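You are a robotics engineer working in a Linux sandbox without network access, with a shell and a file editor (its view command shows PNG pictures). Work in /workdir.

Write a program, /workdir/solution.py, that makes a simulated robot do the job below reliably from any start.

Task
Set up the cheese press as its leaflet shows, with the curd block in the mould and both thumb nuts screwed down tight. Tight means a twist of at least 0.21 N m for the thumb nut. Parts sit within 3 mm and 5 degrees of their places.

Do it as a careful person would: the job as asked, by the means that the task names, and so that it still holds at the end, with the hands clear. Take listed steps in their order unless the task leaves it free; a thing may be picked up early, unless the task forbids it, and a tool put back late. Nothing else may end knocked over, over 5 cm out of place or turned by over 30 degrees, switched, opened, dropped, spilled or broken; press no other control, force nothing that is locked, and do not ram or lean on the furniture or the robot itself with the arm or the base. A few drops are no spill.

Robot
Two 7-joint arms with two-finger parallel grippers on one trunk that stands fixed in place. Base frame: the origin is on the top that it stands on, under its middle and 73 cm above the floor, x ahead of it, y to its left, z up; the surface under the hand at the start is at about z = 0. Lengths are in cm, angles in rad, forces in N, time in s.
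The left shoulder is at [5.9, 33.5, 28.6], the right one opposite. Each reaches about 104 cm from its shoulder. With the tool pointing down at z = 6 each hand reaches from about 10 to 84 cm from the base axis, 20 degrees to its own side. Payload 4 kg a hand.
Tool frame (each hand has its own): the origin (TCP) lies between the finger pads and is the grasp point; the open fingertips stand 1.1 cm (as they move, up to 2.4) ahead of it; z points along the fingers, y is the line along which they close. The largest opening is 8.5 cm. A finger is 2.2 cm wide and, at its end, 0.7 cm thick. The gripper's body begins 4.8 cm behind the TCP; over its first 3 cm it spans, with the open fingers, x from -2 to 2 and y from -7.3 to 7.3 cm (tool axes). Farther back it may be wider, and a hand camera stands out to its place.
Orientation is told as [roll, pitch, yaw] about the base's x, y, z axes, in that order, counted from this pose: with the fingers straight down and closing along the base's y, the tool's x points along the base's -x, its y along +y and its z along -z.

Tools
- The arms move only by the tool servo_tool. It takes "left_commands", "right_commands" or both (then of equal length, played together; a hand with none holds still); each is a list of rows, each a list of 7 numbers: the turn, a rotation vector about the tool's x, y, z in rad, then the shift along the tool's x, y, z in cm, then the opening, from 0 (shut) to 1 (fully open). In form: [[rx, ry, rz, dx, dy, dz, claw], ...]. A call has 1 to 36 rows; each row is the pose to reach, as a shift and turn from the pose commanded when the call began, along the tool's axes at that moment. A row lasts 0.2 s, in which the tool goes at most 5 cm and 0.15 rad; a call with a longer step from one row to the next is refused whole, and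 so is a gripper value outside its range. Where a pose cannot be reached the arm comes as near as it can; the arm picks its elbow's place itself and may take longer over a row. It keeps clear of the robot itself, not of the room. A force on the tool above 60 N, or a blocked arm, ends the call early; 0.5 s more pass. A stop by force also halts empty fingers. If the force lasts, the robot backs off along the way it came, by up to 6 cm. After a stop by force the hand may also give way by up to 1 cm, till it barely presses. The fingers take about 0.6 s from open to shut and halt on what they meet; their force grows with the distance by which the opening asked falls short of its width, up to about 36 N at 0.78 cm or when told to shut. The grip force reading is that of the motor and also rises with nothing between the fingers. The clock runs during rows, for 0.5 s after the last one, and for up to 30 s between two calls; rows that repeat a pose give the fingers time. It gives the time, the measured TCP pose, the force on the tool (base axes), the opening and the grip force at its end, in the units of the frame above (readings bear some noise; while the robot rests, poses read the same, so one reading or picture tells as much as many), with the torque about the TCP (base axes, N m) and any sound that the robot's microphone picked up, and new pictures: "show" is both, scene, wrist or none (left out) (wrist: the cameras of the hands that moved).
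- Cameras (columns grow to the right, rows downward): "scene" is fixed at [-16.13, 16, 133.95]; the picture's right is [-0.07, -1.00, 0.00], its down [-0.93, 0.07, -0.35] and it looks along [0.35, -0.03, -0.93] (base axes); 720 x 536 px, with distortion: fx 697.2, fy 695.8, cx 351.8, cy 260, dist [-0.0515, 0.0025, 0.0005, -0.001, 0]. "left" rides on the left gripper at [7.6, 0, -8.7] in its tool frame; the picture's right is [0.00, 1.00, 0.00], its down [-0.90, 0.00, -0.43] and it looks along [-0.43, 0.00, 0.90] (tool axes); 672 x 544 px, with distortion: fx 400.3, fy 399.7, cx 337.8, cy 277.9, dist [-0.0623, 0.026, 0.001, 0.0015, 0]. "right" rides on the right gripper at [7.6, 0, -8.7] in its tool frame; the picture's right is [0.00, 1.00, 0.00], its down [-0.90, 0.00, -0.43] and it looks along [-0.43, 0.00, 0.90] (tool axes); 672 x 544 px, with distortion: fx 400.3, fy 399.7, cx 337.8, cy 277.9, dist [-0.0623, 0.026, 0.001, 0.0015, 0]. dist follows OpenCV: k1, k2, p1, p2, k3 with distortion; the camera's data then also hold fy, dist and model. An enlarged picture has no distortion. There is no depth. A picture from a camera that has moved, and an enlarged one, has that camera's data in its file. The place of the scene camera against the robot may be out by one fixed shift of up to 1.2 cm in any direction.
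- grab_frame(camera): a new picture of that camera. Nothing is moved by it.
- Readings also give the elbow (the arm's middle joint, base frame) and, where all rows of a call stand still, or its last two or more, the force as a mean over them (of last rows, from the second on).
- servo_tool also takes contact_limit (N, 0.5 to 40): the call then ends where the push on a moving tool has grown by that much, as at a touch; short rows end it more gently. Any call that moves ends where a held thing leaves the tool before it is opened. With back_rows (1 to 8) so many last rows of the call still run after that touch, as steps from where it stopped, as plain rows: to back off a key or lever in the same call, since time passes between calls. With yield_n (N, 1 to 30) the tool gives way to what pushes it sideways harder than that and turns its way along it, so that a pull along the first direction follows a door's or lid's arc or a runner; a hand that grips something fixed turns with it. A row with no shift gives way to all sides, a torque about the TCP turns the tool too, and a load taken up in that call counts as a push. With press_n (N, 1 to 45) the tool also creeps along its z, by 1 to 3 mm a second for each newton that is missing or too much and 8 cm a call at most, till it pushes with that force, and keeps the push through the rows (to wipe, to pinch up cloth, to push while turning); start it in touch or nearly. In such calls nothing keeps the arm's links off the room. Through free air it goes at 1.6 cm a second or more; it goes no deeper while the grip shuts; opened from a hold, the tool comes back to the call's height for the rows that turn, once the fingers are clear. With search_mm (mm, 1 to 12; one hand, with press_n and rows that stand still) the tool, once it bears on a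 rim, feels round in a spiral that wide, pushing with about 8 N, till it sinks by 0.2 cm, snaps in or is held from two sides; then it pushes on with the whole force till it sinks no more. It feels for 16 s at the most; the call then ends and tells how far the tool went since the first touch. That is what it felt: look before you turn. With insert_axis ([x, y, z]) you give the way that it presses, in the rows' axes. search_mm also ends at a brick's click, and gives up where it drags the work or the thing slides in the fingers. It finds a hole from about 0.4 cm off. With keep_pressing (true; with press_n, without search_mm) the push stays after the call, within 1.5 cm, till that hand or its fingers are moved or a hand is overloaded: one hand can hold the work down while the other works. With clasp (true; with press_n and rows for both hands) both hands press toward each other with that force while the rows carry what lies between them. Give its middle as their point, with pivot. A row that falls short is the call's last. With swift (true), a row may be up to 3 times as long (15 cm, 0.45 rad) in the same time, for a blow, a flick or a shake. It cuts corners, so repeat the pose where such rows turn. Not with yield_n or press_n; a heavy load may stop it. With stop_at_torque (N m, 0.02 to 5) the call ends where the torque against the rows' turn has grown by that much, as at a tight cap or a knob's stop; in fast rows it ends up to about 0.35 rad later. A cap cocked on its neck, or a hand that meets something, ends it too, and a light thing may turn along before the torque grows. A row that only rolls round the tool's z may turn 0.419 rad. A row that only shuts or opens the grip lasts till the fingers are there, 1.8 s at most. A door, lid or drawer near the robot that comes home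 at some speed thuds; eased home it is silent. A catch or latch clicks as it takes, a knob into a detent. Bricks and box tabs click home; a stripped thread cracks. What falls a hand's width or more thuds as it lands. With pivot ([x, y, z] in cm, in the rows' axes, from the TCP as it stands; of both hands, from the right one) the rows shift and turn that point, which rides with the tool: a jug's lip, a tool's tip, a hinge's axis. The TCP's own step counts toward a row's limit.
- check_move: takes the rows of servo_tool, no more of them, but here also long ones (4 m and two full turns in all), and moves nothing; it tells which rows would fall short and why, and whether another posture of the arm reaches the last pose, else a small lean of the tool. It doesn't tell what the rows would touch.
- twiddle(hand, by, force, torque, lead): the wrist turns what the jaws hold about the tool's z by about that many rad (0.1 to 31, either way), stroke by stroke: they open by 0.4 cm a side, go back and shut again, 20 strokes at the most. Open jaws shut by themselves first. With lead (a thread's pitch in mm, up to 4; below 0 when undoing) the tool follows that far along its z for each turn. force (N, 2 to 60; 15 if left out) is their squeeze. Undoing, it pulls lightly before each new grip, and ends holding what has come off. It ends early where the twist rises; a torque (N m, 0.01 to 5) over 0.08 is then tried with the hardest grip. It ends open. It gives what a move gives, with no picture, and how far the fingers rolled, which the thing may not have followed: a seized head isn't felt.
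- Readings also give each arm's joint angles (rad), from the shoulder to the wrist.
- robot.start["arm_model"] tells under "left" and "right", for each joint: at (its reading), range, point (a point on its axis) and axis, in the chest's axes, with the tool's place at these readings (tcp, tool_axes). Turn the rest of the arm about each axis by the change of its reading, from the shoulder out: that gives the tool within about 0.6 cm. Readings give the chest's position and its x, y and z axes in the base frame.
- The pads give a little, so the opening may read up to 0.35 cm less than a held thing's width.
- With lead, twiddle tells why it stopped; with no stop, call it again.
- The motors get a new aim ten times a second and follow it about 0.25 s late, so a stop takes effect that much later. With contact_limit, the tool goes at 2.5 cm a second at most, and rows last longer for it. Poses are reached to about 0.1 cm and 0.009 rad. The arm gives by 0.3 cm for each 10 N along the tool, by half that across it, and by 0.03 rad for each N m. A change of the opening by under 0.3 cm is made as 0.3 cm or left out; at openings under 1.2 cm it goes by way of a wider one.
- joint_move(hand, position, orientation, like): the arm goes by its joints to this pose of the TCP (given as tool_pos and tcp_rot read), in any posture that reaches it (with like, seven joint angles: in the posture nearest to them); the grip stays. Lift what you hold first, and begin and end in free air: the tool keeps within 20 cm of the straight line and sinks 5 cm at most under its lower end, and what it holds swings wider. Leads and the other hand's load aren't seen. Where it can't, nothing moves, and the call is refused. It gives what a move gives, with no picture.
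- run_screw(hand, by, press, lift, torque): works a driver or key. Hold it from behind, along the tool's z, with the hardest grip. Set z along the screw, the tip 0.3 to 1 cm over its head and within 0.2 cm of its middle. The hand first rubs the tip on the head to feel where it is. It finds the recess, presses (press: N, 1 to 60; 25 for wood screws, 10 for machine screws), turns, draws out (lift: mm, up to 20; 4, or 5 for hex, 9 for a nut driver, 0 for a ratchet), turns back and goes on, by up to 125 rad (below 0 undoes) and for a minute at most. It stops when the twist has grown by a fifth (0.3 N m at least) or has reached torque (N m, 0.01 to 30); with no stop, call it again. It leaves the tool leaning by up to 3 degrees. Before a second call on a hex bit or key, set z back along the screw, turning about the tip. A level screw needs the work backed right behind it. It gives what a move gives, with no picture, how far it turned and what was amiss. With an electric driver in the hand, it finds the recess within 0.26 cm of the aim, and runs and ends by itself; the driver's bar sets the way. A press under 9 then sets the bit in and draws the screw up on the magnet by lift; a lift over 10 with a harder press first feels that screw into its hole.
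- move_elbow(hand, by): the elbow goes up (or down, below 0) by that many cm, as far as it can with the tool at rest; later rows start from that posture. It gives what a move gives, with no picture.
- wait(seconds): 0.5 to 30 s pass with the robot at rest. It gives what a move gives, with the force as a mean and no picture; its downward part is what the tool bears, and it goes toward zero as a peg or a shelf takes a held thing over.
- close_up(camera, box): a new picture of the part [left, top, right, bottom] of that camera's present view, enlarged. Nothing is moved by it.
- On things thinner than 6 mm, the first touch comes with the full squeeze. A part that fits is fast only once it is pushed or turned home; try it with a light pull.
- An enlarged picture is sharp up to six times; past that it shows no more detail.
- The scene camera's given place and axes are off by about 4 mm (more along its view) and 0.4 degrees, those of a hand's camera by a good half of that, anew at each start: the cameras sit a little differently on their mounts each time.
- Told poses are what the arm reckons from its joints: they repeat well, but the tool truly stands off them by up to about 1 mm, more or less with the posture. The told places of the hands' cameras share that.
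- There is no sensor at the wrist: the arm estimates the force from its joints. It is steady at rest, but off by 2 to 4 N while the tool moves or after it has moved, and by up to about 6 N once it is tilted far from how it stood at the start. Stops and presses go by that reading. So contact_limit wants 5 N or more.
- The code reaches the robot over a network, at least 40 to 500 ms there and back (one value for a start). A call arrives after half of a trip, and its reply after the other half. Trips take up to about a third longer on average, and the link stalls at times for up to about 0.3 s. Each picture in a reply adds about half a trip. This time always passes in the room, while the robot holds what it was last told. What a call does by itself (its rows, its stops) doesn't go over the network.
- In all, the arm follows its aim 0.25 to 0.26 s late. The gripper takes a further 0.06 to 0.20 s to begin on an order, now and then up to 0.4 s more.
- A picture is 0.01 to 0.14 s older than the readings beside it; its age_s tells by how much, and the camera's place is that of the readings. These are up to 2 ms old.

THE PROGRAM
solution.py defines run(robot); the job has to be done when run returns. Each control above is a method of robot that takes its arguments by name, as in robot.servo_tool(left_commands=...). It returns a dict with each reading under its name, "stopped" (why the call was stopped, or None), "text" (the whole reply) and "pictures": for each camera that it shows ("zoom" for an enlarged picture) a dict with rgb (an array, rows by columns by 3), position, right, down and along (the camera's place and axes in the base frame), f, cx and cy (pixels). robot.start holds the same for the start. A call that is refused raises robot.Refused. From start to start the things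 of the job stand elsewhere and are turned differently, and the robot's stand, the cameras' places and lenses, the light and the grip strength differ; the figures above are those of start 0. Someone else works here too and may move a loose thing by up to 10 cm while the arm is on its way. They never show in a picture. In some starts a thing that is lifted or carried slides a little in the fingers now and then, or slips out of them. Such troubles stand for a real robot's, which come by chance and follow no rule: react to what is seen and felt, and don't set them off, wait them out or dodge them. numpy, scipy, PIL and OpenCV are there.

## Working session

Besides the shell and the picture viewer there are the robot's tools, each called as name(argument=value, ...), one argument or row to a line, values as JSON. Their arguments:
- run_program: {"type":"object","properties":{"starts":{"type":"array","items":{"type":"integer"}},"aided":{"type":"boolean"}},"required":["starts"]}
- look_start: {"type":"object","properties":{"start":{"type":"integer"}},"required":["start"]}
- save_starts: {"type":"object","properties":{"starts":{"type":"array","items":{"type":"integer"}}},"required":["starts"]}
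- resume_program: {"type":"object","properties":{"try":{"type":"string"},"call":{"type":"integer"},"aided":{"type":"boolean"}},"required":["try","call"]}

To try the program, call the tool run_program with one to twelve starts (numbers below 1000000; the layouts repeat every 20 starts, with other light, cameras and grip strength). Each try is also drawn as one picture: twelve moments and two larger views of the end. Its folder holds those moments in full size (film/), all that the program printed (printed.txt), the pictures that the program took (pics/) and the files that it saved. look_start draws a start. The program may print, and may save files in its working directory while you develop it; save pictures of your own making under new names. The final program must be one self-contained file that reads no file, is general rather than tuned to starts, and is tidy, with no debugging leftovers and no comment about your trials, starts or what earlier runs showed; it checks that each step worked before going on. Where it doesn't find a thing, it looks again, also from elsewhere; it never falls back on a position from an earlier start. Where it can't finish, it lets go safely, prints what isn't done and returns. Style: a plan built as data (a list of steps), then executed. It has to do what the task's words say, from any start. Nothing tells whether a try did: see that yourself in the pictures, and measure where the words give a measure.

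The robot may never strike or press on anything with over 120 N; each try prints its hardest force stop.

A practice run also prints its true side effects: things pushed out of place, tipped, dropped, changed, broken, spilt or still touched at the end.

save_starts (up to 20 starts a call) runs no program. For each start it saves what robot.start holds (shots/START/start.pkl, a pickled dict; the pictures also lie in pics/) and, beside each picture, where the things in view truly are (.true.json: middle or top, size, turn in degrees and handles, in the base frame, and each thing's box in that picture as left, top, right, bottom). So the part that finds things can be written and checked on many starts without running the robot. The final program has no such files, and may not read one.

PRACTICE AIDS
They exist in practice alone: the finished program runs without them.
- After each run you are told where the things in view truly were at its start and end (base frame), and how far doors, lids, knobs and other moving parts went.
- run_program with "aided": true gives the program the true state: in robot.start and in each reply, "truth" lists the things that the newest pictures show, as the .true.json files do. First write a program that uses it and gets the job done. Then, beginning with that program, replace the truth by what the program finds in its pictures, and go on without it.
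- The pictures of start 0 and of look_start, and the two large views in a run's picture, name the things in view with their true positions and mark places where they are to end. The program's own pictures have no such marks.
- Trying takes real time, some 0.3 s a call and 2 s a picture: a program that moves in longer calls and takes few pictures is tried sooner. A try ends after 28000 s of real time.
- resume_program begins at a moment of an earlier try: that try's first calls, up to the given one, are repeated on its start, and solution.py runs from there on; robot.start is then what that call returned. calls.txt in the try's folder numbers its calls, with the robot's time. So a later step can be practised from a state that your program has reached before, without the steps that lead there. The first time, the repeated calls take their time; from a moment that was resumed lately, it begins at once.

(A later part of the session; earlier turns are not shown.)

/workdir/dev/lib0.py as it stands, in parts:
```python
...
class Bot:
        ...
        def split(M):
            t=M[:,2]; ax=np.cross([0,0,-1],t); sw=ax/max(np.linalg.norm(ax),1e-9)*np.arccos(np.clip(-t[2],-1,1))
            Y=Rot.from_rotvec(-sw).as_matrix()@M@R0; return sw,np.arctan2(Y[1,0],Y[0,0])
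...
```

```bash
cd /workdir && cat src/b_shapes.py src/c_view.py src/e_find.py
```

```text
# --------------------------------------------------------------------------------------- shapes

@dataclass(frozen=True)
class Tube:
    """A hollow or full cylinder that stands along z."""
    inner: float
    outer: float
    low: float
    high: float
    x: float = 0.0
    y: float = 0.0

    def distance(self, points):
        radius = np.hypot(points[..., 0] - self.x, points[..., 1] - self.y)
        across = np.maximum(radius - self.outer, self.inner - radius if self.inner else -np.inf)
        along = np.maximum(points[..., 2] - self.high, self.low - points[..., 2])
        return np.hypot(np.maximum(across, 0), np.maximum(along, 0)) + np.minimum(np.maximum(across, along), 0)

    def hides(self, points, eye, margin):
        ray = eye - points
        rise = np.where(np.abs(ray[:, 2]) < 1e-9, 1e-9, ray[:, 2])
        ends = (vec(self.low - margin, self.high + margin)[:, None] - points[:, 2]) / rise
        first, last = np.maximum(ends.min(0), 0), np.minimum(ends.max(0), 1)
        start, flat = points[:, :2] - (self.x, self.y), ray[:, :2]
        nearest = np.clip(-(start * flat).sum(1) / np.maximum((flat ** 2).sum(1), 1e-9), first, last)
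        radii = [norm(start + flat * t[:, None]) for t in (nearest, first, last)]
        return (first < last) & (radii[0] < self.outer + margin) & (np.maximum(*radii[1:]) > self.inner - margin)

    def outline(self, eye, spacing):
        """Points and tangents of the rims, and of the sides as seen from the eye."""
        for radius in filter(None, (self.inner, self.outer)):
            angles = np.linspace(0, 2 * np.pi, max(12, int(2 * np.pi * radius / spacing)), endpoint=False)
            ring = np.c_[np.cos(angles), np.sin(angles), 0 * angles]
            for z in (self.low, self.high):
                yield ring * radius + (self.x, self.y, z), np.cross(UP, ring)
        sight = eye[:2] - (self.x, self.y)
        if norm(sight) > self.outer:
            heights = np.arange(self.low + spacing, self.high - spacing / 2, spacing)
            for side in (-1, 1):
                angle = np.arctan2(sight[1], sight[0]) + side * np.arccos(self.outer / norm(sight))
                foot = vec(self.x + self.outer * np.cos(angle), self.y + self.outer * np.sin(angle), 0)
                yield foot + heights[:, None] * UP, np.tile(UP, (len(heights), 1))

    def skin(self, spacing):
        """Points all over the surface."""
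        spots = [(r, z) for z in (self.low, self.high) for r in spread(self.inner, self.outer, spacing)]
        spots += [(r, z) for r in filter(None, (self.inner, self.outer)) for z in spread(self.low, self.high, spacing)]
        return np.array([(self.x + r * np.cos(a), self.y + r * np.sin(a), z)
                         for r, z in spots for a in spread(0, 2 * np.pi, spacing / r)])


@dataclass(frozen=True)
class Box:
    low: tuple
    high: tuple

    def distance(self, points):
        gap = np.maximum(points - self.high, self.low - points)
        return norm(np.maximum(gap, 0)) + np.minimum(gap.max(-1), 0)

    def hides(self, points, eye, margin):
        ray = np.where(np.abs(eye - points) < 1e-9, 1e-9, eye - points)
        ends = (np.array([vec(*self.low) - margin, vec(*self.high) + margin])[:, None] - points) / ray
        return np.maximum(ends.min(0).max(1), 0) < np.minimum(ends.max(0).min(1), 1)

    def grid(self, spacing, free):
        ticks = [spread(self.low[k], self.high[k], spacing) if k in free else (self.low[k], self.high[k])
                 for k in range(3)]
        return np.stack(np.meshgrid(*ticks), -1).reshape(-1, 3)

    def outline(self, eye, spacing):
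        for k in range(3):
            points = self.grid(spacing, [k])
            yield points, np.tile(np.eye(3)[k], (len(points), 1))

    def skin(self, spacing):
        return np.vstack([self.grid(spacing, free) for free in ((0, 1), (1, 2), (0, 2), (0,), (1,), (2,), ())])


def spread(low, high, spacing):
    """The middles of equal pieces of a stretch, about so far apart."""
    count = max(1, round((high - low) / spacing))
    return low + (np.arange(count) + 0.5) * (high - low) / count


@dataclass(frozen=True)
class Body:
    """Solids at a pose. Marks are further edges that show on the solids, such as holes."""
    solids: tuple
    pose: Pose
    marks: tuple = ()

    def at(self, pose):
        return replace(self, pose=pose)

    def distance(self, points):
        local = self.pose.into(points)
        return np.min([solid.distance(local) for solid in self.solids], 0)

    def hides(self, points, eye, margin):
        local, eye = self.pose.into(points), self.pose.into(eye)
        return np.any([solid.hides(local, eye, margin) for solid in self.solids], 0)

    def outline(self, eye, spacing):
        pieces = [piece for solid in self.solids + self.marks for piece in solid.outline(self.pose.into(eye), spacing)]
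        points, tangents = (np.vstack(part) for part in zip(*pieces))
        points, tangents = self.pose.out(points), tangents @ self.pose.rot.T
        seen = ~self.hides(points, eye, -0.02)
        return points[seen], tangents[seen]

    def skin(self, spacing):
        return self.pose.out(np.vstack([solid.skin(spacing) for solid in self.solids]))


# --------------------------------------------------------------------------------------- vision

HUE_GAIN = 1.5


@dataclass(eq=False)
class Eye:
    """What has been learnt about a camera: its true seat against the told one, and its colour cast.

    offset is how far its told places lie off those that the told poses of its hand imply.
    """
    seat: Pose = level((0, 0, 0))
    cast: tuple = (0, 0, 0)
    offset: tuple = (0, 0, 0)
    samples: list = field(default_factory=lambda: [np.c_[np.zeros((3, 3)), np.diag((0.2, 0.2, 5)), np.zeros(3)]])

    def compare(self, tool, place):
        """Tell the camera's mount, which turns with the hand, from the offset, which does not."""
        self.samples.append(np.c_[tool.rot, np.eye(3), place - tool.pos])
        rows = np.vstack(self.samples)
        self.offset = np.linalg.lstsq(rows[:, :6], rows[:, 6], rcond=None)[0][3:]


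class View:
    """A picture with its camera, and the bodies that stand in its way."""

    def __init__(self, picture, eye, screens):
        self.image = cv2.GaussianBlur(np.asarray(picture["rgb"], np.float32), (0, 0), 0.8)
        axes = np.array([picture[name] for name in ("right", "down", "along")], float).T
        self.told = Pose(vec(*picture["position"]), Rotation.from_matrix(axes).as_matrix())
        self.focal = vec(picture["f"], picture.get("fy", picture["f"]))
        self.middle = vec(picture["cx"], picture["cy"])
        self.lens = vec(*picture.get("dist", (0, 0, 0, 0, 0)))
        self.eye, self.screens = eye, screens

    @property
    def mount(self):
        return Pose(self.told.pos - self.eye.offset, self.told.rot)

    @property
    def camera(self):
        return self.mount @ self.eye.seat

    def project(self, points, camera=None):
        local = (camera or self.camera).into(points)
        x, y = np.clip(local[..., :2] / np.maximum(local[..., 2:], 1e-3), -1.5, 1.5).T
        k1, k2, p1, p2, k3 = self.lens
        r2 = x * x + y * y
        gain = 1 + r2 * (k1 + r2 * (k2 + r2 * k3))
        bent = np.array([x * gain + 2 * p1 * x * y + p2 * (r2 + 2 * x * x),
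                         y * gain + 2 * p2 * x * y + p1 * (r2 + 2 * y * y)]).T
        return bent * self.focal + self.middle

    def scale(self, point):
        """Pixels per cm at a point."""
        return self.focal[0] / max(self.camera.into(point)[2], 1.0)

    def sees(self, points, others=()):
        pixels = self.project(points)
        seen = np.all((pixels > 4) & (pixels < vec(*self.image.shape[1::-1]) - 5), -1)
        for body in [*self.screens, *others]:
            if seen.any():
                seen[seen] = ~body.hides(points[seen], self.camera.pos, 0.08)
        return seen

    def colours(self, pixels):
        if not pixels.size:
            return np.zeros((*pixels.shape[:-1], 3))
        maps = np.asarray(pixels, np.float32).reshape(len(pixels), -1, 2)
        return cv2.remap(self.image, maps, None, cv2.INTER_LINEAR,
                         borderMode=cv2.BORDER_REPLICATE).reshape(*pixels.shape[:-1], 3)

    def tints(self, points):
        """The colour at points, as logarithms of red to green, blue to green and brightness."""
        red, green, blue = np.log((self.colours(self.project(points)) + 8) / 128).T
        return np.array([red - green, blue - green, (red + green + blue) / 3]).T - self.eye.cast


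@dataclass
class Edges:
    """Points of a body's outline, and where a view shows an edge near each of them."""
    view: View
    points: np.ndarray
    found: np.ndarray
    normals: np.ndarray
    weights: np.ndarray

    def misfit(self, pose, camera=None):
        """In pixels, with the body at that pose."""
        return ((self.view.project(pose.out(self.points), camera) - self.found) * self.normals).sum(1)


def find_edges(view, body, reach, others=()):
    """Search across the body's outline for the likeliest edge within reach (pixels)."""
    spacing = float(np.clip(5 / view.scale(body.pose.pos), 0.1, 0.6))
    points, tangents = body.outline(view.camera.pos, spacing)
    seen = view.sees(points, others)
    points, tangents = points[seen], tangents[seen]
    if not len(points):
        return Edges(view, points, points[:, :2], points[:, :2], points[:, 0])
    pixels = view.project(points)
    along = unit(view.project(points + 0.01 * tangents) - pixels)
    normals = along[:, ::-1] * (1, -1)
    steps = np.arange(-np.ceil(reach) - 2, np.ceil(reach) + 3)
    line = pixels[:, None] + steps[:, None] * normals[:, None]
    profile = np.mean([view.colours(line + k * along[:, None]) for k in (-1.5, 0, 1.5)], 0)
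    change = profile[:, 2:] - profile[:, :-2]
    slope = norm(change + HUE_GAIN * (change - change.mean(2, keepdims=True)))
    before, peak, after = slope[:, :-2], slope[:, 1:-1], slope[:, 2:]
    strength = np.tanh(np.maximum(peak - 1.5, 0) / (0.12 * profile.mean((1, 2))[:, None] + 8))
    merit = strength * (peak >= before) * (peak >= after) * np.exp(-0.7 * (steps[2:-2] / reach) ** 2)
    best = np.arange(len(points)), merit.argmax(1)
    shift = 0.5 * (after - before)[best] / np.maximum((2 * peak - before - after)[best], 1e-6)
    found = pixels + (steps[2:-2][best[1]] + np.clip(shift, -0.5, 0.5))[:, None] * normals
    return Edges(view, body.pose.into(points), found, normals, strength[best] * (merit[best] > 0))


def robust_step(misfit, weights, width, prior, pull):
    """The change of the unknowns that best removes misfit(change), outliers aside.

    prior is the leeway of each unknown, and pull the change that the prior asks for.
    """
    now = misfit(0 * prior)
    slopes = np.array([(misfit(1e-4 * row) - now) / 1e-4 for row in np.eye(len(prior))]).T
    step = 0 * prior
    for _ in range(5):
        trust = 0.25 * weights / (1 + ((now + slopes @ step) / width) ** 2) ** 2
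        step = np.linalg.solve(slopes.T @ (slopes * trust[:, None]) + np.diag(prior ** -2.0),
                               pull / prior ** 2 - slopes.T @ (trust * now))
    return step


@dataclass
class Sighting:
    """A fitted body, the share of its outline that was borne out, and the size of that outline."""
    body: Body = None
    score: float = 0.0
    extent: int = 0

    @property
    def evidence(self):
        return (self.score - 0.25) * self.extent


def fit(body, views, others, leeway, reach, frame=None):
    """Move the body until its outline lies on the edges in the views.

    leeway tells how far it may shift along and turn about the frame's axes, reach how far off it may be at first.
    """
    frame = frame or Pose(body.pose.pos)
    moved, leeway, carried = np.zeros(6), vec(*leeway), frame.inverse() @ body.pose

    def placed(change):
        return frame @ Pose(change[:3], turn(change[3:])) @ carried

    for share in (1, 0.7, 0.45, 0.3, 0.2, 0.1, 0.1):
        reaches = [max(2.0, share * reach * view.scale(body.pose.pos)) for view in views]
        edges = [find_edges(view, body, px, others) for view, px in zip(views, reaches)]
        if sum(len(e.weights) for e in edges) < 12:
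            return Sighting(body)
        weights = np.concatenate([e.weights for e in edges])
        widths = np.concatenate([np.full(len(e.weights), 0.6 * px) for e, px in zip(edges, reaches)])

        def misfit(change):
            pose = placed(moved + change)
            return np.concatenate([e.misfit(pose) for e in edges])

        moved = moved + robust_step(misfit, weights, widths, leeway, -moved)
        body = body.at(placed(moved))
    near = np.concatenate([np.abs(e.misfit(body.pose)) < max(1.0, 0.04 * e.view.scale(body.pose.pos)) for e in edges])
    return Sighting(body, np.mean(near * np.minimum(2 * weights, 1)), len(near))


def calibrate(body, views, eye):
    """Find both a level body and the true seat of a camera, from several of its views. Gives the body."""
    leeway, moved = vec(2, 2, 0.1, 1e-4, 1e-4, 0.2, 0.25, 0.25, 0.25, 0.005, 0.005, 0.005), np.zeros(12)
    for reach in (0.8, 0.6, 0.4, 0.3, 0.2, 0.1, 0.08, 0.08):
        reaches = [max(2.0, reach * view.scale(body.pose.pos)) for view in views]
        edges = [find_edges(view, body, px) for view, px in zip(views, reaches)]

        def misfit(change):
            return np.concatenate([e.misfit(body.pose.nudged(change[:6]), e.view.mount @ eye.seat.nudged(change[6:]))
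                                   for e in edges])

        widths = np.concatenate([np.full(len(e.weights), 0.6 * px) for e, px in zip(edges, reaches)])
        step = robust_step(misfit, 0.3 * np.concatenate([e.weights for e in edges]), widths, leeway, -moved)
        moved, body, eye.seat = moved + step, body.at(body.pose.nudged(step[:6])), eye.seat.nudged(step[6:])
    return body

# -------------------------------------------------------------------------------- finding things

FLAT = (2, 2, 0.01, 1e-3, 1e-3, 0.3)
FREE = (2, 2, 1, 0.4, 0.4, 0.4)
WORKSPACE = ((3, -60), (72, 85))
CONVINCING, CLEAR, SURE = 0.36, 0.5, 0.7


def compass(count):
    return [vec(np.cos(angle), np.sin(angle), 0) for angle in np.arange(count) * 2 * np.pi / count]


def likely_spots(kind, views, others, region, floor):
    """Places (and turns) where the kind's colour fills its footprint but not what lies round it, best first."""
    cell = float(np.clip(kind.radius / 8, 0.25, 0.8))
    ticks = [np.arange(low, high, cell) for low, high in zip(*region)]
    ground = np.stack(np.meshgrid(*ticks, [0.0], indexing="ij"), -1)[:, :, 0]
    ground[..., 2] = floor(ground)
    rise = kind.height * (0.7 if kind.round else 1)
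    grid, coarse = ground + UP * rise, ground[1::3, 1::3] + UP * rise
    alike, weight = np.zeros((2, *grid.shape[:2]))
    for view in views:
        rays = unit(view.camera.pos - coarse)
        behind = coarse - rays * (rise - 0.3) / rays[..., 2:]
        seen = view.sees(behind.reshape(-1, 3), others).reshape(coarse.shape[:2])
        trust = cv2.resize(seen * rays[..., 2] ** 4, grid.shape[1::-1])
        alike, weight = alike + trust * kind.likeness(view, grid), weight + trust
    steps = np.arange(-round(kind.radius / cell) - 6, round(kind.radius / cell) + 7) * cell
    around = np.stack(np.meshgrid(steps, steps, [kind.height / 2], indexing="ij"), -1)[:, :, 0]
    yaws = [0.0] if kind.round else np.radians(np.arange(-90, 90, 5))

    def share(mask):
        kernel = mask / mask.sum()
        return cv2.filter2D(alike, -1, kernel) / (cv2.filter2D(weight, -1, kernel) + 0.15)

    shapes = [kind.at(level((0, 0, 0), yaw)) for yaw in yaws]
    gaps = [kind.hull.distance(shape.pose.into(around)) for shape in shapes]
    merits = np.array([share(shape.hides((around - UP * kind.height).reshape(-1, 3), 1e4 * UP, 0.1).reshape(gap.shape))
                       - share((gap > cell) & (gap < 5 * cell)) for shape, gap in zip(shapes, gaps)])
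    merit = merits.max(0)
    for other in others:
        merit[other.distance(grid) < 0.6 * kind.radius * kind.round] = 0
    while merit.max() > 0.05:
        best = np.unravel_index(merit.argmax(), merit.shape)
        yield level(grid[best], yaws[merits[:, best[0], best[1]].argmax()])
        merit[norm(grid - grid[best]) < kind.radius + 0.5] = 0


def colour_match(kind, body, views, others):
    """How well the body's upper side, or else all that shows of it, has the kind's colour, from 0 to 1."""
    points = body.skin(float(np.clip(kind.radius / 5, 0.25, 3)))
    upper, outer = body.distance(points + 0.05 * UP) > 0.025, body.distance(points) > -0.01
    shown = np.array([outer & view.sees(points, others) & ~body.hides(points, view.camera.pos, -0.02) for view in views])
    likeness = np.array([kind.likeness(view, points) for view in views])
    return max(likeness[chosen].sum() / max(chosen.sum(), 1) for chosen in (shown & upper, shown))


def sight(kind, pose, views, others, leeway=FLAT, reach=0.7):
    """Fit a thing from a first guess, and rate the result by its edges and its colour."""
    seen = fit(kind.at(pose), views, others, leeway, reach)
    return replace(seen, score=seen.score * min(1.0, 2.5 * colour_match(kind, seen.body, views, others)))


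def best_views(views, point, others, count=4):
    """The views that show a point best."""
    ring = point + np.array(compass(6))
    merits = [view.sees(ring, others).mean() * view.scale(point) * unit(view.camera.pos - point)[2] for view in views]
    return [views[k] for k in np.argsort(merits)[::-1][:count] if merits[k] > 0]


ROBOT_FEET = Body((Tube(0, 5.4, 0, 5), Box((-11, -2.6, 5), (7.6, 2.6, 12.5)), Tube(0, 2.5, 12, 70),
                   *(Tube(0, 5.2, 0, 34, 5.9, y) for y in (-33, 33))), level((0, 0, 0)))
TABLE = Body((Box((-100, -200, -50), (200, 200, 0)),), level((0, 0, 0)))
EASEL = (Box((0, -21.5, 0), (20, 21.5, 30)),)
CLUTTER = (Box((-11, -60, 0), (14, -35.5, 7)), Box((-11, 35.5, 0), (12, 62, 4)), Box((24.5, -65, 0), (40, -37, 18)),
           Box((24.5, 37, 0), (40, 65, 18)), Box((37, -100, 0), (60, 100, 100)))
REST_HEIGHT = 1.2
BAR_RESTS = tuple(Box((-2.7, y - 0.55, -REST_HEIGHT), (2.7, y + 0.55, 0)) for y in (-5.4, 5.4))


def inset(body, points):
    """How far inside the edge of a board or slab points lie, as seen from above."""
    return np.min(body.solids[0].high[:2] - np.abs(body.pose.into(points)[..., :2]), -1)


class Bench:
    """The work board, with room left round it for the leaflet behind it and the clutter beyond its ends."""

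    def __init__(self, board):
        self.board, self.slab = board, None
        self.easel = Body(EASEL, board.pose @ Pose(vec(17.7, 0, 0), turn(vec(0, 0.42, 0))))
        self.clutter = Body(CLUTTER, board.pose)
        self.screens = [self.easel, ROBOT_FEET]

    def floor(self, points):
        """The height of the table, the board or the slab of the base under points."""
        height = BOARD_TOP * (inset(self.board, points) > 0)
        return height + SLAB_TOP * (inset(self.slab, points) > 0.3) if self.slab else height

    def resting(self, kind, spot, axis):
        """The pose of a thing that rests at a spot with its axis that way."""
        rot = turn(turn_between(UP, axis)) @ spot.rot
        pose = Pose(spot.pos - rot[:, 2] * kind.height / 2, rot)
        skin = kind.at(pose).skin(0.3)
        return pose.shifted(UP * (self.floor(skin) - skin[:, 2]).max())

    def identify(self, kind, spot, views, others):
        """The attitude in which a thing at a spot best explains the views."""
        views = best_views(views, spot.pos, others)
        if not views:
            return Sighting()
        on_edge = abs(inset(self.board, spot.pos)) < kind.radius + 0.5
        heights = (0, BOARD_TOP) if on_edge or kind is BAR else (self.floor(spot.pos),)
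        heights += (BOARD_TOP + REST_HEIGHT,) * (kind is BAR)
        best = Sighting(kind.at(spot))
        for _ in range(2):
            if best.score < SURE:
                best = max((sight(kind, best.body.pose.at_height(z), views, others, reach=reach)
                            for z in heights for reach in (0.5, 1.1)), key=lambda sighting: sighting.evidence)
        axes = []
        if on_edge or best.score < 0.4:
            axes += [unit(UP + 0.5 * way) for way in compass(4)]
        if kind.rolls:
            axes += [-UP] * (not kind.reversible) + compass(12) * bool(best.score < 0.55)
        needed = best.evidence + 0.07 * best.extent
        for axis in axes:
            tipped = sight(kind, self.resting(kind, spot, axis), views, others, FREE if axis[2] > 0 else FLAT, 0.9)
            skin = tipped.body.skin(0.3)
            if tipped.evidence > needed and abs((skin[:, 2] - self.floor(skin)).min()) < 0.6:
                best, needed = tipped, tipped.evidence
        return best

    def search(self, kind, views, others, region=WORKSPACE):
        """The most convincing sighting of a kind of thing, apart from the known bodies."""
        spots = islice(likely_spots(kind, views, others, region, self.floor), 4)
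        sightings = [self.identify(kind, spot, views, others) for spot in spots]
        return max((s for s in sightings if s.score > CONVINCING), key=lambda s: s.evidence, default=None)
```

```bash
cd /workdir && grep -h "STOP twiddle" runs/02[4689]*/log.txt | sed 's/^\[[^]]*\]//; s/ F .*//' | sort | uniq -c | sort -rn | head -20; for r in runs/029_start*; do echo $r; grep -E "twist|STOP twiddle" $r/log.txt | tail -n +7 | head -9 | cut -c1-150; done; cat solution.py | head -60
```

```text
     77    STOP twiddle the twist at the wrist rose to the torque asked for
      1    STOP twiddle it turns too hard, or the strokes slip, at about 0.21 N m
runs/029_start10
[333 t1127]  twist 6.3 (6.283, False)
[344 t1174]   STOP twiddle the twist at the wrist rose to the torque asked for F [-1.6, -1.3, 1.7]
[345 t1176]  twist 6.3 (2.566, True)
[354 t1209]   STOP twiddle the twist at the wrist rose to the torque asked for F [0.5, 0.0, 0.7]
[355 t1211]  twist 6.3 (0.017, True)
runs/029_start2
[378 t1285]  twist 6.3 (6.283, False)
[389 t1342]   STOP twiddle the twist at the wrist rose to the torque asked for F [0.2, -0.2, 0.9]
[390 t1344]  twist 6.3 (3.665, True)
[397 t1368]   STOP twiddle the twist at the wrist rose to the torque asked for F [-0.4, -0.9, 0.6]
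[398 t1370]  twist 6.3 (0.017, True)
runs/029_start4
[368 t1215]  twist 6.3 (6.283, False)
[379 t1265]   STOP twiddle the twist at the wrist rose to the torque asked for F [0.2, -1.3, 0.1]
[380 t1267]  twist 6.3 (2.81, True)
[391 t1305]   STOP twiddle the twist at the wrist rose to the torque asked for F [0.8, 0.3, -0.6]
[392 t1307]  twist 6.3 (0.0, True)
runs/029_start6
[425 t1295]  twist 6.3 (6.283, False)
[436 t1350]   STOP twiddle the twist at the wrist rose to the torque asked for F [-0.2, 0.8, 1.7]
[437 t1352]  twist 6.3 (3.334, True)
[444 t1376]   STOP twiddle the twist at the wrist rose to the torque asked for F [0.9, -0.8, 1.0]
[445 t1378]  twist 6.3 (0.367, True)
runs/029_start8
[339 t1079]   STOP twiddle it turns too hard, or the strokes slip, at about 0.21 N m F [1.1, 0.5, 0.5]
[340 t1081]  twist 6.3 (5.585, False)
[351 t1134]  twist 6.3 (6.283, False)
[362 t1199]  twist 6.3 (6.283, False)
[373 t1261]  twist 6.3 (6.283, False)
[384 t1328]  twist 6.3 (6.283, False)
[392 t1367]  twist 6.3 (6.283, False)
[402 t1421]   STOP twiddle the twist at the wrist rose to the torque asked for F [-1.1, 0.7, 1.4]
[403 t1423]  twist 6.3 (5.236, True)
runs/029_start9
[397 t1239]  twist 6.3 (6.283, False)
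[408 t1296]   STOP twiddle the twist at the wrist rose to the torque asked for F [0.6, -0.9, -1.8]
[409 t1298]  twist 6.3 (3.508, True)
[416 t1321]   STOP twiddle the twist at the wrist rose to the torque asked for F [1.0, -2.3, -0.9]
[417 t1323]  twist 6.3 (0.192, True)
import numpy as np
def run(robot):
    S='left'
    def sv(rows,**k): return robot.servo_tool(**{S+'_commands':rows},**k)
    def nut():
        t=robot.grab_frame(camera=S).get('truth',[]); return [x['yaw'] for x in sorted([x for x in t if x['name']=='thumb nut'],key=lambda x:x['centre'][1])]
    def tz(n=16):
        R=[robot.wait(seconds=0.5) for _ in range(n)]; t=np.array([r[S+'_wrist_torque'][2] for r in R])
        return '%.2f+-%.2f w%.2f yaw%.3f'%(t.mean(),t.std(),R[-1][S+'_grip_width'],np.mean([r[S+'_tcp_rot'][2] for r in R]))
    r=sv([[0,0,0,0,0,0,.5]]*3); print('open',tz()); print('wait10',[robot.wait(seconds=10)[S+'_wrist_torque'][2] for _ in range(5)]); print(robot.wait(seconds=1)['text'][:900])
    for stroke in range(7):
        sv([[0,0,0,0,0,0,0]]*2)
        if stroke<5:
            sv([[0,0,.2*(i+1),0,0,0,0] for i in range(6)])
            if stroke>=3: print(stroke,tz(),nut())
            back=1.2
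        else:
            step=0.2 if stroke==5 else 0.07
            for k in range(8):
                sv([[0,0,step/2,0,0,0,0],[0,0,step,0,0,0,0]]); print(stroke,k,tz(),nut())
            back=8*step
        r=sv([[0,0,0,0,0,0,.5]]*3)
        if stroke>=4: print('   open',tz(),nut())
        sv([[0,0,-back/4*(i+1),0,0,0.024*(stroke<5),.5] for i in range(4)])
```

```bash
cd /workdir && cat > solution.py <<'EOF'
import numpy as np
def run(robot):
    S='left'
    def sv(rows,**k): return robot.servo_tool(**{S+'_commands':rows},**k)
    def nut():
        t=robot.grab_frame(camera=S).get('truth',[]); return [(x['yaw'],x['centre'][2]) for x in sorted([x for x in t if x['name']=='thumb nut'],key=lambda x:x['centre'][1])]
    print(nut())
    for k in range(5):
        r=robot.twiddle(hand=S,by=6.283 if k==0 else 1.5,force=60,torque=0.32,lead=1.25)
        print(k,r['stopped'],r['fingers rolled'],nut(),r[S+'_grip_width'],r[S+'_joint angles'][6], r['time'])
        if k==0: print(r['text'][:300]); print([x for x in r])
EOF
```

```text
(no output)
```

resume_program(
  try="runs/029_start8",
  call=338,
  aided=true,
)

```text
start 8: the program ran to its end; ended at 1150 s after 11 calls; force stops 0; side effects: none; picture: runs/032_start8/film.png
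truly, at the start (base frame, cm): whey dish middle [44.5, 34.0, 1.9], turned -90.0 degrees; draining stand middle [22.8, 35.9, 2.2], turned -33.0 degrees; cheese mould middle [48.3, -6.8, 3.8], turned -146.0 degrees; curd block middle [43.4, -16.4, 3.0], turned 116.0 degrees; mould lid middle [37.3, -1.6, 2.4], turned -63.0 degrees; pressing block middle [34.3, -16.1, 3.0], turned -63.0 degrees; cross bar middle [25.5, 14.0, 3.0], turned -90.0 degrees; spacer collar middle [30.1, 10.5, 1.6], turned -130.0 degrees; spacer collar middle [29.5, -6.5, 1.6], turned -90.0 degrees; thumb nut middle [16.1, -5.0, 0.8], turned -2.0 degrees; thumb nut middle [26.9, -12.6, 1.8], turned 29.0 degrees; cheese press base middle [40.5, 14.0, 10.3], turned -90.0 degrees; cheese press leaflet middle [64.5, 14.0, 13.3], turned -90.0 degrees; blue work board middle [37.0, 14.0, 1.1], turned -90.0 degrees; lid middle [66.5, 56.0, 16.7], turned -90.0 degrees; teal t-shirt middle [38.8, -31.1, 3.2], its own corners (two of the hem, then the upper outer ends) [[30.9, -31.5, 0.1], [38.1, -30.7, 0.1], [43.7, -40.9, 0.1], [33.3, -23.4, 0.1]], the middle of its top edge [47.2, -33.3, 0.5], 20% lying open
truly, at the end (base frame, cm): whey dish middle [40.5, 13.9, 4.9], turned -90.0 degrees; draining stand middle [40.6, 14.1, 5.6], turned -109.0 degrees; cheese mould middle [40.5, 14.1, 7.6], turned -146.0 degrees; mould lid middle [40.5, 14.1, 10.3], turned -33.0 degrees; pressing block middle [40.6, 14.1, 12.5], turned 177.0 degrees; cross bar middle [40.4, 14.1, 15.2], turned -90.0 degrees; spacer collar middle [40.5, 6.9, 16.7], turned -133.0 degrees; spacer collar middle [40.5, 21.2, 16.6], turned -33.0 degrees; thumb nut middle [40.5, 6.8, 18.1], turned -151.0 degrees; thumb nut middle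 [40.5, 21.2, 17.9], turned -168.0 degrees; cheese press base middle [40.5, 14.0, 10.3], turned -90.0 degrees; blue work board middle [37.0, 14.0, 1.1], turned -90.0 degrees; cheese press leaflet middle [64.5, 14.0, 13.3], turned -90.0 degrees; teal t-shirt middle [38.8, -31.1, 3.2], its own corners (two of the hem, then the upper outer ends) [[30.9, -31.5, 0.1], [38.1, -30.7, 0.1], [43.7, -40.9, 0.1], [33.3, -23.4, 0.1]], the middle of its top edge [47.2, -33.3, 0.5], 20% lying open; lid middle [66.5, -28.0, 16.7], turned -90.0 degrees; lid middle [66.5, 56.0, 16.7], turned -90.0 degrees
[(-151.0, 18.1), (-134.0, 18.1)]
0 None 6.283 [(-151.0, 18.1), (-119.0, 17.9)] 4.83 2.33 1070.8
time: 1070.8
left_tool_pos: [40.53, 21.23, 20.01]
left_tcp_rot: [0.0, -0.003, -0.264]
left_force: [-0.5, -1.6, -0.5]
left_mean force: [-0.67, -1.76, -0.67]
left_wrist_torque: [0.34, -0.02, -0.05]
left_grip_width: 4.83
left_grasp_force: 0.0
left_joint angles: [-0.559, 0.661, -1.381, 1.904, 0.709, 1.1
['stopped', 'text', 'time', 'left_tool_pos', 'left_tcp_rot', 'left_force', 'left_mean force', 'left_wrist_torque', 'left_grip_width', 'left_grasp_force', 'left_joint angles', 'left_elbow', 'right_tool_pos', 'right_tcp_rot', 'right_force', 'right_mean force', 'right_wrist_torque', 'right_grip_width', 'right_grasp_force', 'right_joint angles', 'right_elbow', 'chest position', 'chest axes', 'fingers rolled', 'strokes', 'truth', 'pictures']
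1 None 1.501 [(-151.0, 18.1), (-168.0, 17.9)] 4.74 2.697 1089.6
2 None 1.501 [(-151.0, 18.1), (-168.0, 17.9)] 4.77 3.044 1107.1
3 None 1.501 [(-151.0, 18.1), (-168.0, 17.9)] 4.77 2.576 1132.1
4 None 1.501 [(-151.0, 18.1), (-168.0, 17.9)] 4.67 2.904 1149.8
```

```bash
cd /workdir && cat > solution.py <<'EOF'
import numpy as np
def run(robot):
    S='left'
    def sv(rows,**k): return robot.servo_tool(**{S+'_commands':rows},**k)
    def nut():
        t=robot.grab_frame(camera=S).get('truth',[]); return [x['yaw'] for x in sorted([x for x in t if x['name']=='thumb nut'],key=lambda x:x['centre'][1])]
    def stroke(limit,n=12,step=0.1,shut=0):
        r0=sv([[0,0,0,0,0,0,shut]]*2)
        r=sv([[0,0,step*(i+1),0,0,0,shut] for i in range(n)],stop_at_torque=limit)
        went=-((r[S+'_tcp_rot'][2]-r0[S+'_tcp_rot'][2]+np.pi)%(2*np.pi)-np.pi)
        print('limit',limit,'went %.2f'%went,'w',r0[S+'_grip_width'],r[S+'_grip_width'],'tz',r0[S+'_wrist_torque'][2],r[S+'_wrist_torque'][2],(r['stopped'] or '')[:60],nut())
        sv([[0,0,0,0,0,0,.5]]*2)
        sv([[0,0,-went/4*(i+1),0,0,0.02*went*(shut==0 and not r['stopped']),.5] for i in range(4)])
    print('air')
    for limit in (0.04,0.08,0.12,0.16): stroke(limit,shut=.5)
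    print('nut')
    for limit in (0.3,0.3,0.3,0.3,0.1,0.15,0.15,0.2,0.2,0.25,0.25,0.3,0.3,0.35,0.4,0.2,0.25,0.3): stroke(limit)
EOF
```

```text
(no output)
```

resume_program(
  try="runs/029_start8",
  call=338,
  aided=true,
)

```text
start 8: the program ran to its end; ended at 1190 s after 110 calls; force stops 0; side effects: none; picture: runs/033_start8/film.png
truly, at the start (base frame, cm): whey dish middle [44.5, 34.0, 1.9], turned -90.0 degrees; draining stand middle [22.8, 35.9, 2.2], turned -33.0 degrees; cheese mould middle [48.3, -6.8, 3.8], turned -146.0 degrees; curd block middle [43.4, -16.4, 3.0], turned 116.0 degrees; mould lid middle [37.3, -1.6, 2.4], turned -63.0 degrees; pressing block middle [34.3, -16.1, 3.0], turned -63.0 degrees; cross bar middle [25.5, 14.0, 3.0], turned -90.0 degrees; spacer collar middle [30.1, 10.5, 1.6], turned -130.0 degrees; spacer collar middle [29.5, -6.5, 1.6], turned -90.0 degrees; thumb nut middle [16.1, -5.0, 0.8], turned -2.0 degrees; thumb nut middle [26.9, -12.6, 1.8], turned 29.0 degrees; cheese press base middle [40.5, 14.0, 10.3], turned -90.0 degrees; cheese press leaflet middle [64.5, 14.0, 13.3], turned -90.0 degrees; blue work board middle [37.0, 14.0, 1.1], turned -90.0 degrees; lid middle [66.5, 56.0, 16.7], turned -90.0 degrees; teal t-shirt middle [38.8, -31.1, 3.2], its own corners (two of the hem, then the upper outer ends) [[30.9, -31.5, 0.1], [38.1, -30.7, 0.1], [43.7, -40.9, 0.1], [33.3, -23.4, 0.1]], the middle of its top edge [47.2, -33.3, 0.5], 20% lying open
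truly, at the end (base frame, cm): whey dish middle [40.5, 13.9, 4.9], turned -90.0 degrees; draining stand middle [40.6, 14.1, 5.6], turned -109.0 degrees; cheese mould middle [40.5, 14.1, 7.6], turned -146.0 degrees; mould lid middle [40.5, 14.0, 10.3], turned -33.0 degrees; pressing block middle [40.6, 14.1, 12.5], turned 177.0 degrees; cross bar middle [40.4, 14.1, 15.2], turned -90.0 degrees; spacer collar middle [40.5, 6.9, 16.7], turned -133.0 degrees; spacer collar middle [40.5, 21.2, 16.6], turned -33.0 degrees; thumb nut middle [40.5, 6.8, 18.1], turned -151.0 degrees; thumb nut middle [40.5, 21.2, 17.9], turned -169.0 degrees; cheese press base middle [40.5, 14.0, 10.3], turned -90.0 degrees; blue work board middle [37.0, 14.0, 1.1], turned -90.0 degrees; cheese press leaflet middle [64.5, 14.0, 13.3], turned -90.0 degrees; teal t-shirt middle [38.8, -31.1, 3.2], its own corners (two of the hem, then the upper outer ends) [[30.9, -31.5, 0.1], [38.1, -30.7, 0.1], [43.7, -40.9, 0.1], [33.3, -23.4, 0.1]], the middle of its top edge [47.2, -33.3, 0.5], 20% lying open; lid middle [66.5, -28.0, 16.7], turned -90.0 degrees; lid middle [66.5, 56.0, 16.7], turned -90.0 degrees
air
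limit 0.04 went 1.20 w 4.29 4.29 tz 0.16 0.01  [-151.0, -134.0]
limit 0.08 went 1.20 w 4.29 4.29 tz 0.09 -0.08  [-151.0, -134.0]
limit 0.12 went 1.20 w 4.29 4.29 tz -0.01 0.05  [-151.0, -134.0]
limit 0.16 went 1.20 w 4.29 4.29 tz 0.03 0.02  [-151.0, -134.0]
nut
limit 0.3 went 1.20 w 3.2 3.2 tz -0.03 -0.02  [-151.0, 157.0]
limit 0.3 went 1.20 w 3.17 3.17 tz 0.02 -0.04  [-151.0, 87.0]
limit 0.3 went 1.20 w 3.14 3.07 tz -0.07 -0.04  [-151.0, 21.0]
limit 0.3 went 0.26 w 3.2 3.17 tz -0.21 -0.01 stopped in row 4 (left hand): the torque grew by the amount  [-151.0, 6.0]
limit 0.1 went 1.17 w 3.17 3.14 tz 0.12 0.07 stopped in row 12 (left hand): the torque grew by the amount [-151.0, -63.0]
limit 0.15 went 0.05 w 3.14 3.07 tz -0.15 0.12 stopped in row 2 (left hand): the torque grew by the amount  [-151.0, -63.0]
limit 0.15 went 0.24 w 3.14 3.07 tz -0.1 -0.1 stopped in row 4 (left hand): the torque grew by the amount  [-151.0, -74.0]
limit 0.2 went 0.06 w 3.2 3.2 tz -0.25 -0.03 stopped in row 2 (left hand): the torque grew by the amount  [-151.0, -73.0]
limit 0.2 went 1.20 w 3.2 3.07 tz 0.06 0.07  [-151.0, -128.0]
limit 0.25 went 0.30 w 3.17 3.07 tz 0.05 -0.01 stopped in row 4 (left hand): the torque grew by the amount  [-151.0, -137.0]
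limit 0.25 went 0.51 w 3.2 3.07 tz -0.05 -0.06 stopped in row 6 (left hand): the torque grew by the amount  [-151.0, -148.0]
limit 0.3 went 0.28 w 3.14 3.14 tz 0.04 -0.06 stopped in row 4 (left hand): the torque grew by the amount  [-151.0, -165.0]
limit 0.3 went 0.05 w 3.2 3.17 tz -0.13 -0.09 stopped in row 2 (left hand): the torque grew by the amount  [-151.0, -159.0]
limit 0.35 went 0.90 w 3.2 3.14 tz -0.02 -0.04 stopped in row 11 (left hand): the torque grew by the amount [-151.0, -169.0]
limit 0.4 went 1.20 w 3.2 3.2 tz 0.12 0.08  [-151.0, -170.0]
limit 0.2 went 0.06 w 3.17 3.2 tz 0.01 -0.09 stopped in row 2 (left hand): the torque grew by the amount  [-151.0, -169.0]
limit 0.25 went 0.11 w 3.2 3.2 tz -0.13 -0.27 stopped in row 3 (left hand): the torque grew by the amount  [-151.0, -166.0]
limit 0.3 went 0.50 w 3.2 3.17 tz 0.04 0.08 stopped in row 6 (left hand): the torque grew by the amount  [-151.0, -169.0]
```

```bash
cd /workdir && cat > solution.py <<'EOF'
import numpy as np
def run(robot):
    S='left'
    def nut():
        t=robot.grab_frame(camera=S).get('truth',[]); return [x['yaw'] for x in sorted([x for x in t if x['name']=='thumb nut'],key=lambda x:x['centre'][1])]
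    for T in (0.05,0.08,0.1,0.1,0.13,0.13,0.16,0.16,0.19,0.19,0.21,0.21,0.23,0.23,0.25,0.25,0.27,0.27,0.29,0.29,0.32,0.32,0.25,0.25,0.21):
        r=robot.twiddle(hand=S,by=6.283 if T<0.15 else 2.0,force=15,torque=T,lead=1.25)
        print(T,(r['stopped'] or '')[:70],r['fingers rolled'],r['strokes'],nut())
EOF
```

```text
(no output)
```

resume_program(
  try="runs/029_start8",
  call=338,
  aided=true,
)

```text
start 8: the program ran to its end; ended at 1445 s after 50 calls; force stops 0; side effects: none; picture: runs/034_start8/film.png
truly, at the start (base frame, cm): whey dish middle [44.5, 34.0, 1.9], turned -90.0 degrees; draining stand middle [22.8, 35.9, 2.2], turned -33.0 degrees; cheese mould middle [48.3, -6.8, 3.8], turned -146.0 degrees; curd block middle [43.4, -16.4, 3.0], turned 116.0 degrees; mould lid middle [37.3, -1.6, 2.4], turned -63.0 degrees; pressing block middle [34.3, -16.1, 3.0], turned -63.0 degrees; cross bar middle [25.5, 14.0, 3.0], turned -90.0 degrees; spacer collar middle [30.1, 10.5, 1.6], turned -130.0 degrees; spacer collar middle [29.5, -6.5, 1.6], turned -90.0 degrees; thumb nut middle [16.1, -5.0, 0.8], turned -2.0 degrees; thumb nut middle [26.9, -12.6, 1.8], turned 29.0 degrees; cheese press base middle [40.5, 14.0, 10.3], turned -90.0 degrees; cheese press leaflet middle [64.5, 14.0, 13.3], turned -90.0 degrees; blue work board middle [37.0, 14.0, 1.1], turned -90.0 degrees; lid middle [66.5, 56.0, 16.7], turned -90.0 degrees; teal t-shirt middle [38.8, -31.1, 3.2], its own corners (two of the hem, then the upper outer ends) [[30.9, -31.5, 0.1], [38.1, -30.7, 0.1], [43.7, -40.9, 0.1], [33.3, -23.4, 0.1]], the middle of its top edge [47.2, -33.3, 0.5], 20% lying open
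truly, at the end (base frame, cm): whey dish middle [40.6, 13.9, 4.9], turned -90.0 degrees; draining stand middle [40.6, 14.1, 5.6], turned -109.0 degrees; cheese mould middle [40.5, 14.0, 7.6], turned -146.0 degrees; mould lid middle [40.6, 14.0, 10.3], turned -33.0 degrees; pressing block middle [40.6, 14.1, 12.5], turned 177.0 degrees; cross bar middle [40.4, 14.1, 15.2], turned -90.0 degrees; spacer collar middle [40.5, 6.9, 16.7], turned -133.0 degrees; spacer collar middle [40.5, 21.2, 16.6], turned -33.0 degrees; thumb nut middle [40.5, 6.8, 18.1], turned -147.0 degrees; thumb nut middle [40.5, 21.2, 17.9], turned -170.0 degrees; cheese press base middle [40.5, 14.0, 10.3], turned -90.0 degrees; blue work board middle [37.0, 14.0, 1.1], turned -90.0 degrees; cheese press leaflet middle [64.5, 14.0, 13.3], turned -90.0 degrees; teal t-shirt middle [38.8, -31.1, 3.2], its own corners (two of the hem, then the upper outer ends) [[30.9, -31.5, 0.1], [38.1, -30.7, 0.1], [43.7, -40.9, 0.1], [33.3, -23.4, 0.1]], the middle of its top edge [47.2, -33.3, 0.5], 20% lying open; lid middle [66.5, -28.0, 16.7], turned -90.0 degrees; lid middle [66.5, 56.0, 16.7], turned -90.0 degrees
0.05 the twist at the wrist rose to the torque asked for 3.613 6 [-151.0, 6.0]
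0.08 the twist at the wrist rose to the torque asked for 0.035 2 [-151.0, -6.0]
0.1 the twist at the wrist rose to the torque asked for 0.035 2 [-151.0, -26.0]
0.1 the twist at the wrist rose to the torque asked for 0.035 2 [-151.0, -41.0]
0.13 the twist at the wrist rose to the torque asked for 0.035 2 [-151.0, -61.0]
0.13 the twist at the wrist rose to the torque asked for 0.035 2 [-151.0, -71.0]
0.16 the twist at the wrist rose to the torque asked for 0.332 2 [-151.0, -110.0]
0.16 the twist at the wrist rose to the torque asked for 0.035 2 [-150.0, -123.0]
0.19 the twist at the wrist rose to the torque asked for 0.035 2 [-150.0, -135.0]
0.19 the twist at the wrist rose to the torque asked for 0.035 2 [-150.0, -144.0]
0.21 the twist at the wrist rose to the torque asked for 0.035 2 [-150.0, -152.0]
0.21 the twist at the wrist rose to the torque asked for 0.017 2 [-149.0, -160.0]
0.23 the twist at the wrist rose to the torque asked for 0.035 2 [-149.0, -168.0]
0.23 the twist at the wrist rose to the torque asked for 0.035 2 [-149.0, -170.0]
0.25 the twist at the wrist rose to the torque asked for 0.035 2 [-149.0, -170.0]
0.25  2.007 4 [-148.0, -170.0]
0.27 the twist at the wrist rose to the torque asked for 0.035 2 [-148.0, -170.0]
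0.27 the twist at the wrist rose to the torque asked for 0.017 2 [-148.0, -170.0]
0.29 the twist at the wrist rose to the torque asked for 0.0 2 [-148.0, -170.0]
0.29 the twist at the wrist rose to the torque asked for 1.012 3 [-148.0, -170.0]
0.32 the twist at the wrist rose to the torque asked for 1.798 4 [-148.0, -170.0]
0.32  2.007 5 [-148.0, -170.0]
0.25 the twist at the wrist rose to the torque asked for 0.035 2 [-148.0, -170.0]
0.25 the twist at the wrist rose to the torque asked for 0.017 2 [-147.0, -170.0]
0.21 the twist at the wrist rose to the torque asked for 0.0 2 [-147.0, -170.0]
```

```bash
cd /workdir && for s in 2 4 6 8 9 10; do echo -n "start $s: "; grep -m1 " take True" runs/029_start$s/log.txt | cut -c1-80; grep " take True" runs/029_start$s/log.txt | tail -1 | cut -c1-80; done; grep -n "" runs/029_start10/calls.txt | sed -n '328,336p' | cut -c1-150; grep -E "reach|twist" runs/029_start10/log.txt | tail -8 | cut -c1-150
```

```text
start 2: [45 t152]  take True w 0.39 23.2 0.69/439/0.03 j3 -0.538
[279 t735]  take True w 3.17 26.1 0.71/125/0.01 j3 -0.768
start 4: [46 t152]  take True w 0.36 32.0 0.65/451/0.03 j3 -0.55
[246 t608]  take True w 3.19 35.5 0.78/126/0.07 j3 -0.569
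start 6: [45 t137]  take True w 0.35 22.9 0.54/423/0.06 j3 -0.733
[322 t754]  take True w 3.14 27.0 0.75/114/0.03 j3 -0.204
start 8: [45 t141]  take True w 0.45 18.0 0.68/439/0.05 j3 -0.552
[240 t561]  take True w 3.2 20.6 0.72/121/0.07 j3 -0.681
start 9: [79 t217]  take True w 0.35 20.2 0.67/453/0.10 j3 -0.396
[298 t709]  take True w 3.08 24.4 0.71/127/0.06 j3 -0.815
start 10: [44 t144]  take True w 0.4 37.2 0.66/435/0.06 j3 -0.901
[234 t584]  take True w 3.16 40.9 0.77/114/0.06 j3 -0.639
328:328 1084.3 s grab_frame
329:329 1085.9 s servo_tool
330:330 1089.1 s servo_tool
331:331 1090.2 s servo_tool
332:332 1124.7 s twiddle
333:333 1126.8 s servo_tool
334:334 1135.6 s servo_tool
335:335 1136.9 s servo_tool
336:336 1138.0 s servo_tool
[331 t1090]  reach left thumb nut at [40.5, 31.3, 18.1] tilt 0 err [-0.02, 0.08, 0.0] ttilt 0 0.78/74/0.02
[333 t1127]  twist 6.3 (6.283, False)
[343 t1153]  reach left thumb nut at [40.5, 16.9, 18.1] tilt 0 err [-0.0, 0.05, 0.01] ttilt 0 0.92/75/0.04
[344 t1174]   STOP twiddle the twist at the wrist rose to the torque asked for F [-1.6, -1.3, 1.7]
[345 t1176]  twist 6.3 (2.566, True)
[353 t1197]  reach left thumb nut at [40.5, 31.3, 18.0] tilt 0 err [0.02, 0.06, 0.08] ttilt 0 0.84/76/0.01
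[354 t1209]   STOP twiddle the twist at the wrist rose to the torque asked for F [0.5, 0.0, 0.7]
[355 t1211]  twist 6.3 (0.017, True)
```

```bash
cd /workdir && cat > solution.py <<'EOF'
import numpy as np
def run(robot):
    S='left'
    def nut():
        t=robot.grab_frame(camera=S).get('truth',[]); return [x['yaw'] for x in sorted([x for x in t if x['name']=='thumb nut'],key=lambda x:x['centre'][1])],[(x['yaw'],x['centre']) for x in t if 'base' in x['name']]
    print(nut())
    for T in (0.05,0.1,0.1,0.13,0.16,0.16,0.19,0.21,0.21,0.25,0.25,0.25,0.29,0.29,0.32,0.32,0.32,0.36,0.36,0.4,0.4,0.45,0.45,0.5,0.5,0.6,0.6):
        r=robot.twiddle(hand=S,by=6.283 if T<0.15 else 2.0,force=15,torque=T,lead=1.25)
        print(T,(r['stopped'] or '')[-30:],r['fingers rolled'],r['strokes'],nut(),[l for l in r['text'].split('\n') if 'sound' in l])
EOF
```

```text
(no output)
```

resume_program(
  try="runs/029_start10",
  call=331,
  aided=true,
)

```text
start 10: the program ran to its end; ended at 1507 s after 55 calls; force stops 0; side effects: none; picture: runs/035_start10/film.png
truly, at the start (base frame, cm): whey dish middle [42.2, 44.1, 1.9], turned 101.0 degrees; draining stand middle [21.9, 44.9, 2.2], turned -100.0 degrees; cheese mould middle [47.1, 8.6, 3.8], turned -7.0 degrees; curd block middle [48.2, -2.4, 3.0], turned -66.0 degrees; mould lid middle [36.5, 8.5, 2.4], turned -90.0 degrees; pressing block middle [36.8, -5.1, 3.0], turned -90.0 degrees; cross bar middle [25.5, 24.0, 3.0], turned -90.0 degrees; spacer collar middle [12.0, 11.7, 0.6], turned -90.0 degrees; spacer collar middle [23.7, 2.8, 1.6], turned -21.0 degrees; thumb nut middle [16.9, 3.0, 0.8], turned 83.0 degrees; thumb nut middle [25.5, -6.9, 1.8], turned 31.0 degrees; lid middle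 [66.5, 66.0, 16.7], turned -90.0 degrees; teal t-shirt middle [38.8, -21.0, 3.2], its own corners (two of the hem, then the upper outer ends) [[30.9, -21.5, 0.1], [38.1, -20.7, 0.1], [43.7, -30.9, 0.1], [33.3, -13.4, 0.1]], the middle of its top edge [47.2, -23.3, 0.5], 20% lying open; cheese press base middle [40.5, 24.0, 10.3], turned -90.0 degrees; cheese press leaflet middle [64.5, 24.0, 13.3], turned -90.0 degrees; lid middle [66.5, -18.0, 16.7], turned -90.0 degrees
truly, at the end (base frame, cm): whey dish middle [40.5, 24.0, 4.9], turned 85.0 degrees; draining stand middle [40.5, 24.0, 5.6], turned 171.0 degrees; cheese mould middle [40.6, 24.0, 7.6], turned -22.0 degrees; mould lid middle [40.6, 23.9, 10.3], turned -90.0 degrees; pressing block middle [40.6, 24.0, 12.5], turned -75.0 degrees; cross bar middle [40.4, 24.1, 15.2], turned -90.0 degrees; spacer collar middle [40.4, 31.3, 16.6], turned -98.0 degrees; spacer collar middle [40.5, 16.9, 16.7], turned 8.0 degrees; thumb nut middle [40.5, 31.3, 17.9], turned -134.0 degrees; thumb nut middle [40.5, 16.9, 18.1], turned -129.0 degrees; cheese press base middle [40.5, 24.1, 10.3], turned -90.0 degrees; blue work board middle [37.0, 24.0, 1.1], turned -90.0 degrees; cheese press leaflet middle [64.5, 24.0, 13.3], turned -90.0 degrees; teal t-shirt middle [38.8, -21.0, 3.2], its own corners (two of the hem, then the upper outer ends) [[30.9, -21.5, 0.1], [38.1, -20.7, 0.1], [43.7, -30.9, 0.1], [33.3, -13.4, 0.1]], the middle of its top edge [47.2, -23.3, 0.5], 20% lying open
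5 4 ([-136.0, 36.0], [(-90.0, [40.5, 24.0, 10.3])]) []
0.1 t rose to the torque asked for 0.314 2 ([-136.0, 11.0], [(-90.0, [40.5, 24.0, 10.3])]) []
0.1 t rose to the torque asked for 0.035 2 ([-136.0, 0.0], [(-90.0, [40.5, 24.0, 10.3])]) []
0.13 t rose to the torque asked for 0.314 2 ([-136.0, -32.0], [(-90.0, [40.5, 24.0, 10.3])]) []
0.16 t rose to the torque asked for 0.035 2 ([-136.0, -56.0], [(-90.0, [40.5, 24.0, 10.3])]) []
0.16 t rose to the torque asked for 0.035 2 ([-135.0, -70.0], [(-90.0, [40.5, 24.0, 10.3])]) []
0.19 t rose to the torque asked for 0.471 2 ([-135.0, -108.0], [(-90.0, [40.5, 24.0, 10.3])]) []
0.21 t rose to the torque asked for 0.227 2 ([-135.0, -133.0], [(-90.0, [40.5, 24.0, 10.3])]) []
0.21 t rose to the torque asked for 0.035 2 ([-135.0, -134.0], [(-90.0, [40.5, 24.0, 10.3])]) []
0.25 t rose to the torque asked for 0.017 2 ([-135.0, -134.0], [(-90.0, [40.5, 24.0, 10.3])]) []
0.25 t rose to the torque asked for 0.017 2 ([-135.0, -131.0], [(-90.0, [40.5, 24.0, 10.3])]) []
0.25 t rose to the torque asked for 0.035 2 ([-134.0, -132.0], [(-90.0, [40.5, 24.0, 10.3])]) []
0.29 t rose to the torque asked for 0.035 2 ([-133.0, -133.0], [(-90.0, [40.5, 24.0, 10.3])]) []
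0.29 t rose to the torque asked for 0.035 2 ([-133.0, -134.0], [(-90.0, [40.5, 24.0, 10.3])]) []
0.32 t rose to the torque asked for 0.017 2 ([-133.0, -134.0], [(-90.0, [40.5, 24.0, 10.3])]) []
0.32 t rose to the torque asked for 0.017 2 ([-133.0, -133.0], [(-90.0, [40.5, 24.0, 10.3])]) []
0.32 t rose to the torque asked for 0.14 2 ([-131.0, -129.0], [(-90.0, [40.5, 24.0, 10.3])]) []
0.36 t rose to the torque asked for 0.209 2 ([-130.0, -133.0], [(-90.0, [40.5, 24.0, 10.3])]) []
0.36 t rose to the torque asked for 0.035 2 ([-130.0, -134.0], [(-90.0, [40.5, 24.0, 10.3])]) []
0.4 t rose to the torque asked for 0.017 2 ([-130.0, -134.0], [(-90.0, [40.5, 24.0, 10.3])]) []
0.4 t rose to the torque asked for 0.017 2 ([-129.0, -131.0], [(-90.0, [40.5, 24.0, 10.3])]) []
0.45 t rose to the torque asked for 0.192 2 ([-129.0, -134.0], [(-90.0, [40.5, 24.1, 10.3])]) []
0.45 t rose to the torque asked for 0.489 2 ([-129.0, -134.0], [(-90.0, [40.5, 24.1, 10.3])]) []
0.5 t rose to the torque asked for 0.454 2 ([-129.0, -134.0], [(-90.0, [40.5, 24.1, 10.3])]) []
0.5 t rose to the torque asked for 0.506 2 ([-129.0, -134.0], [(-90.0, [40.5, 24.1, 10.3])]) []
0.6  2.007 3 ([-129.0, -134.0], [(-90.0, [40.5, 24.1, 10.3])]) []
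0.6  2.007 3 ([-129.0, -134.0], [(-90.0, [40.5, 24.1, 10.3])]) []
```

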